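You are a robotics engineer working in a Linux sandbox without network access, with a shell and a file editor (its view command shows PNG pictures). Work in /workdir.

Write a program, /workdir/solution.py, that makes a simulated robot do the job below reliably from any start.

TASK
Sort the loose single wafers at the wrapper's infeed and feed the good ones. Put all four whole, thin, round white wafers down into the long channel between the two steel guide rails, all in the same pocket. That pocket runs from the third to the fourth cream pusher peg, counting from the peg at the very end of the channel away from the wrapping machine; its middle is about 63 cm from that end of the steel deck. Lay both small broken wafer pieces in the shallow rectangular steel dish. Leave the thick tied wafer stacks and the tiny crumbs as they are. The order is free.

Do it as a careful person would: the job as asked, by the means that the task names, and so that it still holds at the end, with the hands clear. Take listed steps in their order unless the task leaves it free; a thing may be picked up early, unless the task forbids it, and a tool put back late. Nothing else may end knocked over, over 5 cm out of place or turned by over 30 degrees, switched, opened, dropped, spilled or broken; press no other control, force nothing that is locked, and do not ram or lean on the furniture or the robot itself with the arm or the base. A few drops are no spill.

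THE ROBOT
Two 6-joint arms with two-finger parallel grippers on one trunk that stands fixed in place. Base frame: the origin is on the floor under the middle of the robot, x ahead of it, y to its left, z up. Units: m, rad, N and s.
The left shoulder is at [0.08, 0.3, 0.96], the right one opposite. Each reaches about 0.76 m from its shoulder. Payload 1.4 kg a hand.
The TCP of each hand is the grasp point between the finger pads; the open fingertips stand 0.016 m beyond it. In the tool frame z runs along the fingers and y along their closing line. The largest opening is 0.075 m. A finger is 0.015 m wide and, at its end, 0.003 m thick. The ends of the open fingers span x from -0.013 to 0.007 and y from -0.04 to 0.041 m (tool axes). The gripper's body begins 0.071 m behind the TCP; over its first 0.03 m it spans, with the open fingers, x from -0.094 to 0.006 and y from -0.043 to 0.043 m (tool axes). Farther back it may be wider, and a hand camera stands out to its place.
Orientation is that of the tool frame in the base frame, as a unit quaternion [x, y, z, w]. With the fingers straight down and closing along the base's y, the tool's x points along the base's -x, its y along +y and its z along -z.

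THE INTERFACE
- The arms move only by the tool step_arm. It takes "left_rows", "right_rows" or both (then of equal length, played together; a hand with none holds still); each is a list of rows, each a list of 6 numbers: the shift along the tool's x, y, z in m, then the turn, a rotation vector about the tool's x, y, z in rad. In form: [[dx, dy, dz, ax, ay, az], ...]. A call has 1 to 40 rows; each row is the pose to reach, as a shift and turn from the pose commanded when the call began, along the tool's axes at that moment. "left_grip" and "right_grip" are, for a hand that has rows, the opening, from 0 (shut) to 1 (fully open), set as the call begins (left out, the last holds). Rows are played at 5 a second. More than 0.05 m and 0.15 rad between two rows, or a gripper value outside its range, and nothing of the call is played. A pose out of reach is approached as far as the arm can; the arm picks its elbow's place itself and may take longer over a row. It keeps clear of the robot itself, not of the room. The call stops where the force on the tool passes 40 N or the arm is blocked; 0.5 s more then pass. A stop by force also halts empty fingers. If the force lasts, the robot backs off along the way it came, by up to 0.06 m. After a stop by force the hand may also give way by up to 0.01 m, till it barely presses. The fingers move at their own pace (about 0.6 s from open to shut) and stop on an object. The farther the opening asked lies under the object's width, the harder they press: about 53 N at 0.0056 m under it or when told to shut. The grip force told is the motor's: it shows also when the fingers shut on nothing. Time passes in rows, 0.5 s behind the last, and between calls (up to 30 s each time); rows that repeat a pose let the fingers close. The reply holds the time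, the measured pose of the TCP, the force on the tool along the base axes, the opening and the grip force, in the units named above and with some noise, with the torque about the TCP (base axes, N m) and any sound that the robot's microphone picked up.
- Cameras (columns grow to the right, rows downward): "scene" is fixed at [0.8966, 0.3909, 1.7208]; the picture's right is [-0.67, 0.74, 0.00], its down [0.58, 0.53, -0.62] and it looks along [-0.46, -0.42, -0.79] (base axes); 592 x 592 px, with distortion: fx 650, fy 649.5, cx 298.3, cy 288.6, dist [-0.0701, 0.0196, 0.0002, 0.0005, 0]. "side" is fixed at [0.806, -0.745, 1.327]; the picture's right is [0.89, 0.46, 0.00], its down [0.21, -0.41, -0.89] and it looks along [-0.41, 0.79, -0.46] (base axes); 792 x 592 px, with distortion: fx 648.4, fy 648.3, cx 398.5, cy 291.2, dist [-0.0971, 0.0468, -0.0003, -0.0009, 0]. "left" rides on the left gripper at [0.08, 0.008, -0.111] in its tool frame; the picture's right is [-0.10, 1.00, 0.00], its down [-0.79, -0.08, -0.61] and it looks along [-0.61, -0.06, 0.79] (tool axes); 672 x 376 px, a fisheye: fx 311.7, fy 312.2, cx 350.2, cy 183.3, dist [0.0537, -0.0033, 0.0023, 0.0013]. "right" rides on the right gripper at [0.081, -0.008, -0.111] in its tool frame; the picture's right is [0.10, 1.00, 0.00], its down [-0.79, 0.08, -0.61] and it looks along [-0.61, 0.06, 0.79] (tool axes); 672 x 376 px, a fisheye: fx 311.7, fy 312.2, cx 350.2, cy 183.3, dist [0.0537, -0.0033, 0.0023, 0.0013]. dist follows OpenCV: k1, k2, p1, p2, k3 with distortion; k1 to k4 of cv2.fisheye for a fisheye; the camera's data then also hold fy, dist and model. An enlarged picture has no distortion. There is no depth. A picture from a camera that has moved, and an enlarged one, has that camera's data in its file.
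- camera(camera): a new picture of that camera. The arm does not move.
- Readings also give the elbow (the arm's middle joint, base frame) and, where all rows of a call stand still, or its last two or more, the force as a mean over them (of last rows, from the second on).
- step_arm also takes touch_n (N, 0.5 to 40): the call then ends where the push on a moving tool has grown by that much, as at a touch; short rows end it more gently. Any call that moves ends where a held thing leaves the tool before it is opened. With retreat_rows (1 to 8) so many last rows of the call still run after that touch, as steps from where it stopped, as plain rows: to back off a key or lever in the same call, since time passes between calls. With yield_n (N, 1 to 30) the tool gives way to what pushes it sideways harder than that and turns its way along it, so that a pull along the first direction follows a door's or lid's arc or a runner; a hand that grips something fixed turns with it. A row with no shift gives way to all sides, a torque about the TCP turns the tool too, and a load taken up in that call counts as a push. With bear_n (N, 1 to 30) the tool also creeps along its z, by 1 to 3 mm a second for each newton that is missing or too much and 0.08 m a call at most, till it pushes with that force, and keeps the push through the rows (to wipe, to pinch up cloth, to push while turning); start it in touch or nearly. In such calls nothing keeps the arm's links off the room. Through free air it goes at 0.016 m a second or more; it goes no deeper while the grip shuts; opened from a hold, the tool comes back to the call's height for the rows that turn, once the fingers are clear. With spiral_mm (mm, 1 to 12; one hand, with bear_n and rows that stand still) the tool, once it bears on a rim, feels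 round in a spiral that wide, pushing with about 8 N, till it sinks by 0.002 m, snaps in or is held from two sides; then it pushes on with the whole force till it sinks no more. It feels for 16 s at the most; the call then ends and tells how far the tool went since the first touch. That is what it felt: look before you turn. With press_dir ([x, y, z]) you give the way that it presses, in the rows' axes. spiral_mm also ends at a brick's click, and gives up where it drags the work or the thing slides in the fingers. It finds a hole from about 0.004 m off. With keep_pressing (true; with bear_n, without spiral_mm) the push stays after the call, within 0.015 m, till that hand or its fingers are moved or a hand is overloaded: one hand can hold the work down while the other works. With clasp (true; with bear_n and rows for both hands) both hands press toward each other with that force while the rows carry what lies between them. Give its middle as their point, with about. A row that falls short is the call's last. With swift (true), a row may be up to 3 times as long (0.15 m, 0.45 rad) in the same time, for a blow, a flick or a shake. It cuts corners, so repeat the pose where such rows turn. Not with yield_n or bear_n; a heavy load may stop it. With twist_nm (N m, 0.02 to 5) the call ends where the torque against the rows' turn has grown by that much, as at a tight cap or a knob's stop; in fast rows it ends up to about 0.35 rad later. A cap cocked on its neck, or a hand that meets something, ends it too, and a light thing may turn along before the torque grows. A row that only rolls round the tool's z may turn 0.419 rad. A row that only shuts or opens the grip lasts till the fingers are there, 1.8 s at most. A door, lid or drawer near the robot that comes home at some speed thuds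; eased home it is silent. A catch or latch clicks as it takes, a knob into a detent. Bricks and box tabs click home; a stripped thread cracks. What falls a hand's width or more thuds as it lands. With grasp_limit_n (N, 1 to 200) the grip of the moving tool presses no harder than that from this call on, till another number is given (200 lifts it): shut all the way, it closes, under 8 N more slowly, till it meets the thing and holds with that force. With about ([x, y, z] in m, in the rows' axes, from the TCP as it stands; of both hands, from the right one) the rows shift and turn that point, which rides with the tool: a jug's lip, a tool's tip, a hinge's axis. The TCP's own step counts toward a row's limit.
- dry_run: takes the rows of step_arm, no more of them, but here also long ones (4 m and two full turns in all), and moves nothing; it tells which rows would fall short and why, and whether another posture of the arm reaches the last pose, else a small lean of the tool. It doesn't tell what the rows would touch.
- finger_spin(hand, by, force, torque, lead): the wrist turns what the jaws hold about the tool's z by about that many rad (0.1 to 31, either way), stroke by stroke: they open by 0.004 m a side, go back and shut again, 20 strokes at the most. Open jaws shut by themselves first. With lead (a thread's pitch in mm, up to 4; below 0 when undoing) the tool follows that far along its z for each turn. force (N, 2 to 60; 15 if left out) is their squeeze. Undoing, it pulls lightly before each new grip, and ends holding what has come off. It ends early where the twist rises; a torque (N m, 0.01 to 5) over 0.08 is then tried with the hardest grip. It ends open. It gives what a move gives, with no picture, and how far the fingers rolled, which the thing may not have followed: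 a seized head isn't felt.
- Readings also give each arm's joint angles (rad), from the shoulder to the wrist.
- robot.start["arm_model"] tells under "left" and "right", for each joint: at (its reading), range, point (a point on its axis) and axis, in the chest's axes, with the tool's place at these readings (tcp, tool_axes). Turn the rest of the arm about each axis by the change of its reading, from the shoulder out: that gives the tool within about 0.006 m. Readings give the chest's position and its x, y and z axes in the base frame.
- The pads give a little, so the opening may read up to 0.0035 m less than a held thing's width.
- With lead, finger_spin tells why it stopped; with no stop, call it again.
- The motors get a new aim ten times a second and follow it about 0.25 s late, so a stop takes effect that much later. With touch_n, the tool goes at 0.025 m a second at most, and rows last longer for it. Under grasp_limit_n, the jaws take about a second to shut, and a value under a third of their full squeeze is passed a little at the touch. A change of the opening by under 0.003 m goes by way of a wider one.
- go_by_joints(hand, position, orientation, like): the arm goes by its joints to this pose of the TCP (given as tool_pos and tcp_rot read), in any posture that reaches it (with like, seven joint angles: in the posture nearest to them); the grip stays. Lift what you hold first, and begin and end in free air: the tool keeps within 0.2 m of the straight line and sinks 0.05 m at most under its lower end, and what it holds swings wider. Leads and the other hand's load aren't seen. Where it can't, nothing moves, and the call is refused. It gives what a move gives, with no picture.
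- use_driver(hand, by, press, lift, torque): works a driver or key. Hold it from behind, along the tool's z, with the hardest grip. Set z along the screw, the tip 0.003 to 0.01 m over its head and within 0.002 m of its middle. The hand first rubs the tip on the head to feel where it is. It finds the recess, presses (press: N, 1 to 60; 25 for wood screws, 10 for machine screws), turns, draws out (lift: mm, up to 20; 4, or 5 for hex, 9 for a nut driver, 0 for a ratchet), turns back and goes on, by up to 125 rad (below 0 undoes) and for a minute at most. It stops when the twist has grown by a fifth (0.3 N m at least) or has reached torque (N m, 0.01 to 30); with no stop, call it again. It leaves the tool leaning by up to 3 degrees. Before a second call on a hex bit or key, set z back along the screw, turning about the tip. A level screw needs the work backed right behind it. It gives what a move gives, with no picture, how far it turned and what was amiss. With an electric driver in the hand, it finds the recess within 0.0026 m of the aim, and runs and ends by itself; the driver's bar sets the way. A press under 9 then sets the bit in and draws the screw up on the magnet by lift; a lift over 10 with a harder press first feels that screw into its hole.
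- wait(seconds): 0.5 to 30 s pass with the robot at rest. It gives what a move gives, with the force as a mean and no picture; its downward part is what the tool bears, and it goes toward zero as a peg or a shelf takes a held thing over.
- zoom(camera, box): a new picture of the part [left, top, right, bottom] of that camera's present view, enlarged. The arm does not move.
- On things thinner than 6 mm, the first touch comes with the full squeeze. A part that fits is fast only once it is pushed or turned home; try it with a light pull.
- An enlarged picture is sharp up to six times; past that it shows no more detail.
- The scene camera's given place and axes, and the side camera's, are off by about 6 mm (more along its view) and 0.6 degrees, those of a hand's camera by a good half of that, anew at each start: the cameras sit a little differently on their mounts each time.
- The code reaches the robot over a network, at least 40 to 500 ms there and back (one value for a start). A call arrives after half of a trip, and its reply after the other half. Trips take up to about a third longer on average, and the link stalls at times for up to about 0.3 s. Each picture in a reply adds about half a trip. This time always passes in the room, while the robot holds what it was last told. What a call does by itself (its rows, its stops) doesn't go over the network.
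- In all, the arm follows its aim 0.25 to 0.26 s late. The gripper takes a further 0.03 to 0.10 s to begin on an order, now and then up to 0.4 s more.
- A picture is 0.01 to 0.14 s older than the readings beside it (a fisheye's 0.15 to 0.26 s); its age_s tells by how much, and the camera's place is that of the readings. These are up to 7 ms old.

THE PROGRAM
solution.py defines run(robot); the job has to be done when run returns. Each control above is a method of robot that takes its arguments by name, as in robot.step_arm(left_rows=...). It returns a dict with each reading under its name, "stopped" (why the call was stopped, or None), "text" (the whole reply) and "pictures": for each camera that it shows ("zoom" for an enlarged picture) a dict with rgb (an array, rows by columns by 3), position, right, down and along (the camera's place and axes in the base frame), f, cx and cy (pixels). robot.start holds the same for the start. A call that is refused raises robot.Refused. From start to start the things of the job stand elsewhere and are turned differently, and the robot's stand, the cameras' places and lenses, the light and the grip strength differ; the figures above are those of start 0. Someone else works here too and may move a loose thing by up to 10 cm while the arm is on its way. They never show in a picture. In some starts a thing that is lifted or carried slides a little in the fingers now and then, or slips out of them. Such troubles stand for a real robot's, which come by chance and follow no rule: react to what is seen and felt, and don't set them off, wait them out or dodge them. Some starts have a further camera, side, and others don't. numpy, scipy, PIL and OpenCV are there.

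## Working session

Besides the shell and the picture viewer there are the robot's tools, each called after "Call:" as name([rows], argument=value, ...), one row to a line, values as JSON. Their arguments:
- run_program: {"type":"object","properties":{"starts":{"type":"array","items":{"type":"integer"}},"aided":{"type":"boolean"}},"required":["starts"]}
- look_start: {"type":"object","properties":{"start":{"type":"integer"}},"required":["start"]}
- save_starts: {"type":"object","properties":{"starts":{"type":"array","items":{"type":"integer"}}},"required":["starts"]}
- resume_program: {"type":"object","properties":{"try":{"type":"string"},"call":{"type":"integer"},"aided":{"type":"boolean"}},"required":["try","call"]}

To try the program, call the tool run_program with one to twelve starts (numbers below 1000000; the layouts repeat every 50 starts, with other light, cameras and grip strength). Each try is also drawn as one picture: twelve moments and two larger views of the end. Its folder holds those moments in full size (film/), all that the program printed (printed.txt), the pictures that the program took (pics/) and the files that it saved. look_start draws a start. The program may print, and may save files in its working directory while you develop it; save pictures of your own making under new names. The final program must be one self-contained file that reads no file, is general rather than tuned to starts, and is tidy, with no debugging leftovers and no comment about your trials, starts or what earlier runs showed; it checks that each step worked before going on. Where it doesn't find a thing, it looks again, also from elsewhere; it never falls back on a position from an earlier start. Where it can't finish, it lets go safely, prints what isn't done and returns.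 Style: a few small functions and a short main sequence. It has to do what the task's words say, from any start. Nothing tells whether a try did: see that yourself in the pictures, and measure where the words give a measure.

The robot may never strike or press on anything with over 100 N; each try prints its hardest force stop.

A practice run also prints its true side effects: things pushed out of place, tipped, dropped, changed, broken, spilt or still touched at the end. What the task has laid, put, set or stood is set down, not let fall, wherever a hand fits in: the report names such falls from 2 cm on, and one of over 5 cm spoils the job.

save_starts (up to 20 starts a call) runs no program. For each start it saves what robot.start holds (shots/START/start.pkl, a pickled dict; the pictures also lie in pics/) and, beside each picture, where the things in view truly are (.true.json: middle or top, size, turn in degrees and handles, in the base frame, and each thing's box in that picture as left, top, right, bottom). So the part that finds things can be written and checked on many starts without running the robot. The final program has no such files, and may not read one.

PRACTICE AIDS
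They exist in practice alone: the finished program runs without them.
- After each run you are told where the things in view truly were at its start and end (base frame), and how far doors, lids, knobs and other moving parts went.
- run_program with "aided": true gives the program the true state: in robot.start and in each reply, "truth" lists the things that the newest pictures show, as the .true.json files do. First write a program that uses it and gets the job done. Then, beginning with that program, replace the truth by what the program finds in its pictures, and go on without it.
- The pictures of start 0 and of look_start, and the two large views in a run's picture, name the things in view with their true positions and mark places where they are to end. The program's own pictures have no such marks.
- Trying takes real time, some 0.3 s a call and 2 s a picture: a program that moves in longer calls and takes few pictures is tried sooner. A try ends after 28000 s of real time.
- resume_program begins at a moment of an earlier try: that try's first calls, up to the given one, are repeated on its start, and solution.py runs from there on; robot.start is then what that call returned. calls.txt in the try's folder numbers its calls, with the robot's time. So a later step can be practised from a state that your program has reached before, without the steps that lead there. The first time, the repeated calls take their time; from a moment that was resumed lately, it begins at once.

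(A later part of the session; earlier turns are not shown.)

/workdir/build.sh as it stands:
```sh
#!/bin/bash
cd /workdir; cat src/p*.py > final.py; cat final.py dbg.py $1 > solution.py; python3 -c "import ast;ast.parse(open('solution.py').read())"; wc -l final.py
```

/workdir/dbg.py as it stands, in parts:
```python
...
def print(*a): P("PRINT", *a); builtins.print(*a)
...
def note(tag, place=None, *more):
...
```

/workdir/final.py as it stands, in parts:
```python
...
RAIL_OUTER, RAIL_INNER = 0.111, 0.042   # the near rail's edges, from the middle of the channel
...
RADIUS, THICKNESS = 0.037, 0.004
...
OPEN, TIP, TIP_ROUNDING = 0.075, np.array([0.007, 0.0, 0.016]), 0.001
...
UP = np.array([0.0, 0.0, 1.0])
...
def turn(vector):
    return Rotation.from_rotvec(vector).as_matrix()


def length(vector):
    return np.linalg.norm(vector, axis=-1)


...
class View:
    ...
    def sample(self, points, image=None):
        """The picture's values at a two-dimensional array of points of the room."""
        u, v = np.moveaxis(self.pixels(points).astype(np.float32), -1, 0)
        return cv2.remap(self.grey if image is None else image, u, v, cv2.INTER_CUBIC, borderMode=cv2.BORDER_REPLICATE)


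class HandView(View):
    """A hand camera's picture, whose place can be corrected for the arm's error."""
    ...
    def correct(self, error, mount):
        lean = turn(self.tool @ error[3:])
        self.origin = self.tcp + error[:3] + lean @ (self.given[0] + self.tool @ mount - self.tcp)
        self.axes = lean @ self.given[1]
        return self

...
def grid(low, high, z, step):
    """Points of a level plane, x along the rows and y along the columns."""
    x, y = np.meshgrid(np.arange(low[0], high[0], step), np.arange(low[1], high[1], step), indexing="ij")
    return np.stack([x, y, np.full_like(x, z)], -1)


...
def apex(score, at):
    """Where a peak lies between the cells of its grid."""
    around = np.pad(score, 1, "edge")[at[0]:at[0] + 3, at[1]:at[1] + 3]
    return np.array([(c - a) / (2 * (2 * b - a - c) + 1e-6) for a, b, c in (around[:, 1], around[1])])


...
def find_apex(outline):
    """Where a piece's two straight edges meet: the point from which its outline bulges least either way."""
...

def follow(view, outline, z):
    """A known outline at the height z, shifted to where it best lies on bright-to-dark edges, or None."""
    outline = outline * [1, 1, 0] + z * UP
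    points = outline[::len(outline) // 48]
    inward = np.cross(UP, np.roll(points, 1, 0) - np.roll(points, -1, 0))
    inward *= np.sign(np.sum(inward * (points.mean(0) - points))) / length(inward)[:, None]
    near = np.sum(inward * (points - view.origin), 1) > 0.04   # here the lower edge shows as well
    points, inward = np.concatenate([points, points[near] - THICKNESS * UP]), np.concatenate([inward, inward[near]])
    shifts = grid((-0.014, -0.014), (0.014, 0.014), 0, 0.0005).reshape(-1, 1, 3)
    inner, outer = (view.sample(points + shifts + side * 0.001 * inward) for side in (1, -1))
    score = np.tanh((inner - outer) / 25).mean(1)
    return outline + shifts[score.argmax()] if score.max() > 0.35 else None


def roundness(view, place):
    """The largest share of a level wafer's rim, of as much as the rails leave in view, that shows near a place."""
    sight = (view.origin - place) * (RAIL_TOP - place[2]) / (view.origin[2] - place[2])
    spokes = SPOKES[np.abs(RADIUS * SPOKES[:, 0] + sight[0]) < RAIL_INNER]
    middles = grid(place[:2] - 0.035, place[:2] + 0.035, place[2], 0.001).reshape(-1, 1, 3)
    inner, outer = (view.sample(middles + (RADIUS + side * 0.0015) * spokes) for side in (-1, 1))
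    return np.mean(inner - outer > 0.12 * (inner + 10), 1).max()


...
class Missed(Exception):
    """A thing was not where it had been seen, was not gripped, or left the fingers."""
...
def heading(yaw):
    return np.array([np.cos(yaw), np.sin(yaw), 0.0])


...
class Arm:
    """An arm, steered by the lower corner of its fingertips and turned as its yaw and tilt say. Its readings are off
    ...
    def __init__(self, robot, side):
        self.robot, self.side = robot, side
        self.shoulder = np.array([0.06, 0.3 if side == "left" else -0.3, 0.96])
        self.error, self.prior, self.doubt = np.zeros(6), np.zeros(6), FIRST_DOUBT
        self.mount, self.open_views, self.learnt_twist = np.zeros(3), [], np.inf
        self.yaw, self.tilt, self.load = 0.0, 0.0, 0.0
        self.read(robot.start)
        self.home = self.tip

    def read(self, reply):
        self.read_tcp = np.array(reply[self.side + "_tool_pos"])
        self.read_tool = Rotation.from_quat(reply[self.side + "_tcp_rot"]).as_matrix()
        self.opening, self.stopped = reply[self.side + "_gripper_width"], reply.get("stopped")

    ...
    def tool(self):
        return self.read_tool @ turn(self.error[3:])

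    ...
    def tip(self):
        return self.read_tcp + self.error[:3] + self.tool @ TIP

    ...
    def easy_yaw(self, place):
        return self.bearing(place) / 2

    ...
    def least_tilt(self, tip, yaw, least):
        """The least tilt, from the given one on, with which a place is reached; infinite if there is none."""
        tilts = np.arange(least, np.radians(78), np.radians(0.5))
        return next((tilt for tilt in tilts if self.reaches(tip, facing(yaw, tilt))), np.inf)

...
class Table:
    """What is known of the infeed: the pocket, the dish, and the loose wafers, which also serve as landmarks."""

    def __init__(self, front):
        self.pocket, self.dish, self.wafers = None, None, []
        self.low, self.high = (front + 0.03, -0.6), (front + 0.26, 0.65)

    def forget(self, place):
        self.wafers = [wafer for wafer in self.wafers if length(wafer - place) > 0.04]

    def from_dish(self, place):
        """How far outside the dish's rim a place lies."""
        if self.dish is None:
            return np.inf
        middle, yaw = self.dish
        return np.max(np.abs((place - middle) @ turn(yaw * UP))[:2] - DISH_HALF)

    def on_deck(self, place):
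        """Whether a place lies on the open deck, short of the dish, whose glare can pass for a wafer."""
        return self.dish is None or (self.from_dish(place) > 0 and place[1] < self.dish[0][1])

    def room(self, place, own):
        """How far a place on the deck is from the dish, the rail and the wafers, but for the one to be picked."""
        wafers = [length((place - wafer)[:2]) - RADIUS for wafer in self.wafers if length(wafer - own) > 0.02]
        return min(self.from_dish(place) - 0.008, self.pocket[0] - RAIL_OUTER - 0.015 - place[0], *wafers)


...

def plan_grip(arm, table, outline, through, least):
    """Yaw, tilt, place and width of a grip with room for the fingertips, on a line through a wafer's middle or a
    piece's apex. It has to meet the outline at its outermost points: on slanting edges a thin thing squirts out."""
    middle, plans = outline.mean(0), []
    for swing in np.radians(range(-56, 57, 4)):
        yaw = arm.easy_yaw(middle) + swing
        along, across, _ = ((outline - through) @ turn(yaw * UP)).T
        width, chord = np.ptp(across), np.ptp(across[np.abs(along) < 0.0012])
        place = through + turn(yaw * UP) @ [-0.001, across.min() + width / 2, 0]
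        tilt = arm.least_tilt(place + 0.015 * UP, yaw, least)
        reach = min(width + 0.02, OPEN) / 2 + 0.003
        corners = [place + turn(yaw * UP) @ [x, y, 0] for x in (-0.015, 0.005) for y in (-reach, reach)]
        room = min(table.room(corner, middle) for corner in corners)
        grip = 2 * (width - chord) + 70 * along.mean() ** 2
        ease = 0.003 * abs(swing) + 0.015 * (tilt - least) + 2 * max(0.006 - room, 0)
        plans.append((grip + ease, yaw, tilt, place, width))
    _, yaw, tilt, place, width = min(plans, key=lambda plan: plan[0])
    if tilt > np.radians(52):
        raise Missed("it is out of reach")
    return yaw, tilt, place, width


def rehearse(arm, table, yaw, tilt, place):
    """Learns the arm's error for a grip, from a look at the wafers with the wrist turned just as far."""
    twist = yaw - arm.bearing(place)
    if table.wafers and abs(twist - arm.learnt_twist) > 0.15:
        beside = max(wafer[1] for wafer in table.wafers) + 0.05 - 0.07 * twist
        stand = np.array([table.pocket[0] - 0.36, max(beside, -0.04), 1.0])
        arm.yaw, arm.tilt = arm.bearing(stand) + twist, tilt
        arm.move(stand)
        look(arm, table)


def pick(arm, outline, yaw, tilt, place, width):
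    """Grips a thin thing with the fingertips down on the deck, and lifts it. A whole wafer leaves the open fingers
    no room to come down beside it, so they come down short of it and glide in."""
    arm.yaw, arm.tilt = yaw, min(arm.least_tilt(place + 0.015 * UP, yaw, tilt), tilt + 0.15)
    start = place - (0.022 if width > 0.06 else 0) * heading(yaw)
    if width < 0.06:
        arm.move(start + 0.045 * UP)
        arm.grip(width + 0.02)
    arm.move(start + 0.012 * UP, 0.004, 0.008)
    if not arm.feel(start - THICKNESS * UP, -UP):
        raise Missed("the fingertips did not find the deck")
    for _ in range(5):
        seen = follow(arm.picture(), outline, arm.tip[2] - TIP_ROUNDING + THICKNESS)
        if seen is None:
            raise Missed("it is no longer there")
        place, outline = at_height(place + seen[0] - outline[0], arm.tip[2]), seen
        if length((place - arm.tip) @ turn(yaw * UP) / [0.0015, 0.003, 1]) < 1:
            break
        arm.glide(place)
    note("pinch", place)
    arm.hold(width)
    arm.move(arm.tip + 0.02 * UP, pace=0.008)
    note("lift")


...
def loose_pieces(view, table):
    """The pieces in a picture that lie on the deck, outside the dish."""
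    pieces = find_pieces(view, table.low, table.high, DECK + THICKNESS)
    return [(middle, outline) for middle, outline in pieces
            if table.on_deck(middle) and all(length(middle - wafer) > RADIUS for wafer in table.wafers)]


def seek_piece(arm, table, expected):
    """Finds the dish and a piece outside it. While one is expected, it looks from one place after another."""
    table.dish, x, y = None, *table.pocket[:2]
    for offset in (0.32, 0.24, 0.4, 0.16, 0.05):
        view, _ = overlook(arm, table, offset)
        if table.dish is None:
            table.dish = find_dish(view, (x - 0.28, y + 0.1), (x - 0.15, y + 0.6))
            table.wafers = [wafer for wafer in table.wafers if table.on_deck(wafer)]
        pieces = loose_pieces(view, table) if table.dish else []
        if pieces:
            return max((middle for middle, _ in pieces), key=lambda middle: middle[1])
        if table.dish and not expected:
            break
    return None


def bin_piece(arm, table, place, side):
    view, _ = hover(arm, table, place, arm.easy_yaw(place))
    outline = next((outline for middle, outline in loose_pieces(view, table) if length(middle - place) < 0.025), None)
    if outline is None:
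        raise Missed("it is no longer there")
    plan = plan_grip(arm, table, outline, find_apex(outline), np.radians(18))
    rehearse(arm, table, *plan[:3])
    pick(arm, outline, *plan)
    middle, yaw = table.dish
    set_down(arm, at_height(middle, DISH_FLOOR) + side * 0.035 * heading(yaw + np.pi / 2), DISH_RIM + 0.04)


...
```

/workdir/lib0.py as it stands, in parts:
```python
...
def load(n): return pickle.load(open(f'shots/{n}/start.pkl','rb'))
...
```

```bash
cd /workdir; cat > tF4.py <<'E'
import pickle,glob,numpy as np,os
from final import *
from scipy.optimize import minimize
D={(d,c):(e,f) for d,c,e,f in pickle.load(open('my/F2.pkl','rb'))}
def score(view, outline, z):
    outline = outline * [1, 1, 0] + z * UP
    points = outline[::len(outline) // 48]
    inward = np.cross(UP, np.roll(points, 1, 0) - np.roll(points, -1, 0))
    inward *= np.sign(np.sum(inward * (points.mean(0) - points))) / length(inward)[:, None]
    near = np.sum(inward * (points - view.origin), 1) > 0.04; n=len(points)
    points, inward = np.concatenate([points, points[near] - THICKNESS * UP]), np.concatenate([inward, inward[near]])
    shifts = grid((-0.014, -0.014), (0.014, 0.014), 0, 0.0005).reshape(-1, 1, 3)
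    inner, outer = (view.sample(points + shifts + side * 0.001 * inward) for side in (1, -1))
    e=np.tanh((inner - outer) / 25); face=np.median(inner[:,:n],1,keepdims=True); low=np.arange(len(points))>=n
    S=[e, np.maximum(e,-e*(outer>face+30)), np.maximum(e,-e*(outer>face+30))*(inner<face+50), np.maximum(e,-0.5*e),
       np.where(low|(outer>face+30),np.abs(e),e), np.where(low|(outer>face+30),np.abs(e),e)*(inner<face+60), np.abs(e), np.maximum(e,-0.75*e)]
    out=[]
    for s in S:
        s=s.mean(1); b=shifts[s.argmax(),0]; out.append((b,s.max(),s[length(shifts[:,0]-b)>0.006].max()))
    return out
def run1(e,first):
    v=HandView(e['pic'],e['p'],e['R']).correct(e['error'],e['mount']); tool=e['R']@turn(e['error'][3:]); tip=e['p']+e['error'][:3]+tool@TIP
    return score(v,first,tip[2]-TIP_ROUNDING+THICKNESS)
R=[r for r in pickle.load(open('my/R.pkl','rb'))]
for r in R:
    r['res']=run1(*D[(r['d'][5:],r['pics'][-1])])
    if r['held'] and r.get('t2') and r['t2']['centre'][2]<.885: r['held']=False
y=np.array([r['held'] for r in R]); T=np.array([r['T'] for r in R]); com=np.array([r['com'] for r in R])
for k in range(8):
    ap=np.array([(find_apex(r['first'])+r['res'][k][0]-r['tip'])@heading(r['yaw'])*1e3 for r in R])
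    def nll(p):
        c=np.interp(T,[14,20,28,40],p[:4]); w=np.interp(T,[14,28],p[4:6])+p[8]*np.abs(com); u=ap+p[6]*com-c
        q=np.clip(1/(1+np.exp((np.abs(u)-w)/abs(p[7]))),.01,.99); return -np.sum(np.log(np.where(y,q,1-q)))
    o=minimize(nll,[4,3,0,0,6,4,.3,1,0],method='Powell'); print(k,'%.1f'%o.fun,o.x.round(1))
res=np.array([[(x[1],x[1]-x[2]) for x in run1(*v)] for (d,c),v in D.items() if d!='033_start12W']); print(np.percentile(res,[1,5,50],0).round(2).transpose(1,2,0).reshape(8,-1))
A=[[x[1] for x in run1(e,f+[0,.06 if np.ptp(f[:,0])<.06 else .045,0])] for e,f in list(D.values())[::3]]; print(np.percentile(A,[50,90,99],0).round(2))
E
python3 tF4.py
```

```text
0 57.5 [ 2.6  3.  -0.9 -0.6  6.2  3.9  0.3  1.5  0.2]
1 53.4 [ 2.   3.7 -0.6  0.1  6.2  3.8  0.3  1.3  0.2]
2 52.9 [ 2.1  3.8 -0.5  0.1  6.3  4.1  0.2  1.3  0.2]
3 52.5 [ 2.1  3.8 -0.2  0.4  6.2  3.9  0.2  1.2  0.2]
4 51.8 [ 2.3  3.9 -0.2  0.7  6.2  3.9  0.2  1.3  0.2]
5 50.6 [ 2.3  4.  -0.1  0.6  6.1  3.9  0.2  1.2  0.2]
6 51.8 [ 2.1  3.8 -0.2  0.8  6.1  3.8  0.2  1.2  0.2]
7 51.8 [ 2.1  3.8 -0.2  0.8  6.1  3.8  0.2  1.2  0.2]
[[0.4  0.51 0.67 0.02 0.08 0.28]
 [0.58 0.67 0.76 0.14 0.19 0.29]
 [0.56 0.64 0.74 0.15 0.22 0.32]
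 [0.59 0.71 0.8  0.12 0.19 0.32]
 [0.6  0.77 0.86 0.14 0.26 0.41]
 [0.59 0.76 0.85 0.18 0.28 0.43]
 [0.63 0.79 0.87 0.14 0.21 0.32]
 [0.61 0.75 0.83 0.14 0.2  0.32]]
[[0.12 0.21 0.17 0.21 0.2  0.17 0.29 0.24]
 [0.3  0.4  0.38 0.41 0.38 0.38 0.49 0.45]
 [0.55 0.57 0.49 0.57 0.56 0.5  0.61 0.59]]
```

```bash
cd /workdir; python3 - <<'E'
import glob
f=glob.glob('src/p4*.py')[0]; s=open(f).read()
old=s[s.index('def follow'):s.index('def roundness')]
new='''def follow(view, outline, z):
    """A known outline at the height z, shifted to where it best lies on edges, or None. The face is brighter than
    what lies round it, but for glare; on the near side the lower edge shows as well, light or dark."""
    outline = outline * [1, 1, 0] + z * UP
    top = outline[::len(outline) // 48]
    inward = np.cross(UP, np.roll(top, 1, 0) - np.roll(top, -1, 0))
    inward *= np.sign(np.sum(inward * (top.mean(0) - top))) / length(inward)[:, None]
    near = np.sum(inward * (top - view.origin), 1) > 0.04
    points, inward = np.concatenate([top, top[near] - THICKNESS * UP]), np.concatenate([inward, inward[near]])
    shifts = grid((-0.014, -0.014), (0.014, 0.014), 0, 0.0005).reshape(-1, 1, 3)
    inner, outer = (view.sample(points + shifts + side * 0.001 * inward) for side in (1, -1))
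    edge, face = np.tanh((inner - outer) / 25), np.median(inner[:, :len(top)], 1, keepdims=True)
    either = (points[:, 2] < z) | (outer > face + 30)
    score = np.mean(np.where(either, np.abs(edge), edge) * (inner < face + 60), 1)
    return outline + shifts[score.argmax()] if score.max() > 0.5 else None


'''
open(f,'w').write(s.replace(old,new))
f=glob.glob('src/p7*.py')[0]; s=open(f).read()
old=s[s.index('def plan_grip'):s.index('def rehearse')]
new='''def plan_grip(arm, table, outline, through, least):
    """Yaw, tilt, place and width of a grip by a wafer's middle or a piece's apex. It has to meet the outline at its
    outermost points, best along a straight edge: on slanting edges a thin thing squirts out. The fingertips need
    room, the camera a view past the dish, and a grip that has just failed is avoided."""
    middle, plans = outline.mean(0), []
    for swing in np.radians(range(-56, 57, 4)):
        yaw = arm.easy_yaw(middle) + swing
        along, across, _ = ((outline - through) @ turn(yaw * UP)).T
        width, chord = np.ptp(across), np.ptp(across[np.abs(along) < 0.002])
        place = through + turn(yaw * UP) @ [0.25 * along.mean(), across.min() + width / 2, 0]
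        tilt = arm.least_tilt(place + 0.015 * UP, yaw, least)
        if tilt > np.radians(56):
            continue
        place -= np.interp(tilt, np.radians([19, 28]), [0.0027, 0]) * heading(yaw)   # upright pads reach further ahead
        reach = min(width + 0.02, OPEN) / 2 + 0.003
        corners = [place + turn(yaw * UP) @ [x, y, 0] for x in (-0.015, 0.005) for y in (-reach, reach)]
        room = min(table.room(corner, middle) for corner in corners)
        hidden = table.from_dish(place - (0.02 + 0.1 * tilt) * heading(yaw)) < 0
        grip = 2 * (width - chord) - 0.15 * abs(along.mean()) + 0.004 * np.sum(np.abs(arm.tried - yaw) < 0.2)
        ease = 0.003 * abs(swing) + 0.015 * (tilt - least) + 2 * max(0.006 - room, 0) + 0.006 * hidden
        plans.append((grip + ease, yaw, tilt, place, width))
    if not plans:
        raise Missed("it is out of reach")
    return min(plans, key=lambda plan: plan[0])[1:]


'''
s=s.replace(old,new)
s=s.replace('''    arm.yaw, arm.tilt = yaw, min(arm.least_tilt(place + 0.015 * UP, yaw, tilt), tilt + 0.15)
''','''    arm.yaw, arm.tilt = yaw, min(arm.least_tilt(place + 0.015 * UP, yaw, tilt), tilt + 0.15)
    arm.tried = np.append(arm.tried, yaw)
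''')
s=s.replace('''    note("lift")
''','''    arm.tried = np.zeros(0)
    note("lift")
''')
s=s.replace("/ [0.0015, 0.003, 1]","/ [0.002, 0.0035, 1]")
s=s.replace("find_apex(outline), np.radians(18))","find_apex(outline), np.radians(15))")
# the other piece counts as an obstacle
s=s.replace("self.pocket, self.dish, self.wafers = None, None, []","self.pocket, self.dish, self.wafers, self.pieces = None, None, [], []")
s=s.replace('''"""What is known of the infeed: the pocket, the dish, and the loose wafers, which also serve as landmarks."""''','''"""What is known of the infeed: the pocket, the dish, the pieces, and the wafers, which also serve as landmarks."""''')
s=s.replace('''        """How far a place on the deck is from the dish, the rail and the wafers, but for the one to be picked."""
        wafers = [length((place - wafer)[:2]) - RADIUS for wafer in self.wafers if length(wafer - own) > 0.02]
        return min(self.from_dish(place) - 0.008, self.pocket[0] - RAIL_OUTER - 0.015 - place[0], *wafers)
''','''        """How far a place on the deck is from the dish, the rail and the loose things but the one to be picked."""
        things = [length((place - thing)[:2]) - size for kind, size in ((self.wafers, RADIUS), (self.pieces, 0.02))
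                  for thing in kind if length(thing - own) > 0.025]
        return min(self.from_dish(place) - 0.008, self.pocket[0] - RAIL_OUTER - 0.015 - place[0], *things)
''')
s=s.replace('''        pieces = loose_pieces(view, table) if table.dish else []
        if pieces:
            return max((middle for middle, _ in pieces), key=lambda middle: middle[1])
''','''        table.pieces = [middle for middle, _ in loose_pieces(view, table)] if table.dish else []
        if table.pieces:
            return max(table.pieces, key=lambda middle: middle[1])
''')
open(f,'w').write(s)
f=glob.glob('src/p6*.py')[0]; s=open(f).read()
s=s.replace("self.yaw, self.tilt, self.load = 0.0, 0.0, 0.0","self.yaw, self.tilt, self.load, self.tried = 0.0, 0.0, 0.0, np.zeros(0)")
open(f,'w').write(s)
E
./build.sh; python3 - <<'E'
import sys; sys.path.insert(0,'/workdir')
from final import *
import pickle
class R: start=pickle.load(open('/workdir/runs/036_start76/log.pkl','rb'))['start']
a=Arm(R,'left')
for e in (0,3.5,-3.5):
  a.error[4]=np.radians(e)
  for d in (.5,.55,.58,.61,.63,.65,.67,.69):
    p=a.shoulder+d*heading(-.55); p[2]=.899
    print(e,d,[('%.0f'%np.degrees(a.least_tilt(p,-.55+np.radians(t),.26))) for t in (0,15,30,45,60)],end='; ')
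  print()
E
```

```text
914 final.py
0 0.5 ['15', '15', '15', '15', '15']; 0 0.55 ['24', '24', '25', '29', '37']; 0 0.58 ['30', '30', '33', '38', '50']; 0 0.61 ['36', '37', '40', '46', '63']; 0 0.63 ['40', '41', '44', '52', '71']; 0 0.65 ['44', '45', '49', '58', '78']; 0 0.67 ['49', '50', '55', '65', 'inf']; 0 0.69 ['53', '55', '60', '72', 'inf']; 
3.5 0.5 ['15', '15', '15', '15', '15']; 3.5 0.55 ['24', '25', '26', '29', '38']; 3.5 0.58 ['30', '31', '33', '38', '51']; 3.5 0.61 ['36', '37', '40', '47', '64']; 3.5 0.63 ['41', '42', '45', '53', '72']; 3.5 0.65 ['45', '46', '50', '59', 'inf']; 3.5 0.67 ['49', '51', '55', '65', 'inf']; 3.5 0.69 ['54', '55', '61', '72', 'inf']; 
-3.5 0.5 ['20', '20', '21', '21', '22']; -3.5 0.55 ['31', '31', '33', '36', '44']; -3.5 0.58 ['37', '38', '40', '45', '58']; -3.5 0.61 ['43', '44', '47', '54', '71']; -3.5 0.63 ['47', '48', '52', '60', 'inf']; -3.5 0.65 ['51', '52', '56', '66', 'inf']; -3.5 0.67 ['56', '57', '62', '72', 'inf']; -3.5 0.69 ['60', '62', '67', 'inf', 'inf']; 
```

```bash
cd /workdir; sed -i 's/if tilt > np.radians(56):/if tilt > np.radians(52):/' src/p7*.py; ./build.sh
```

```text
914 final.py
```

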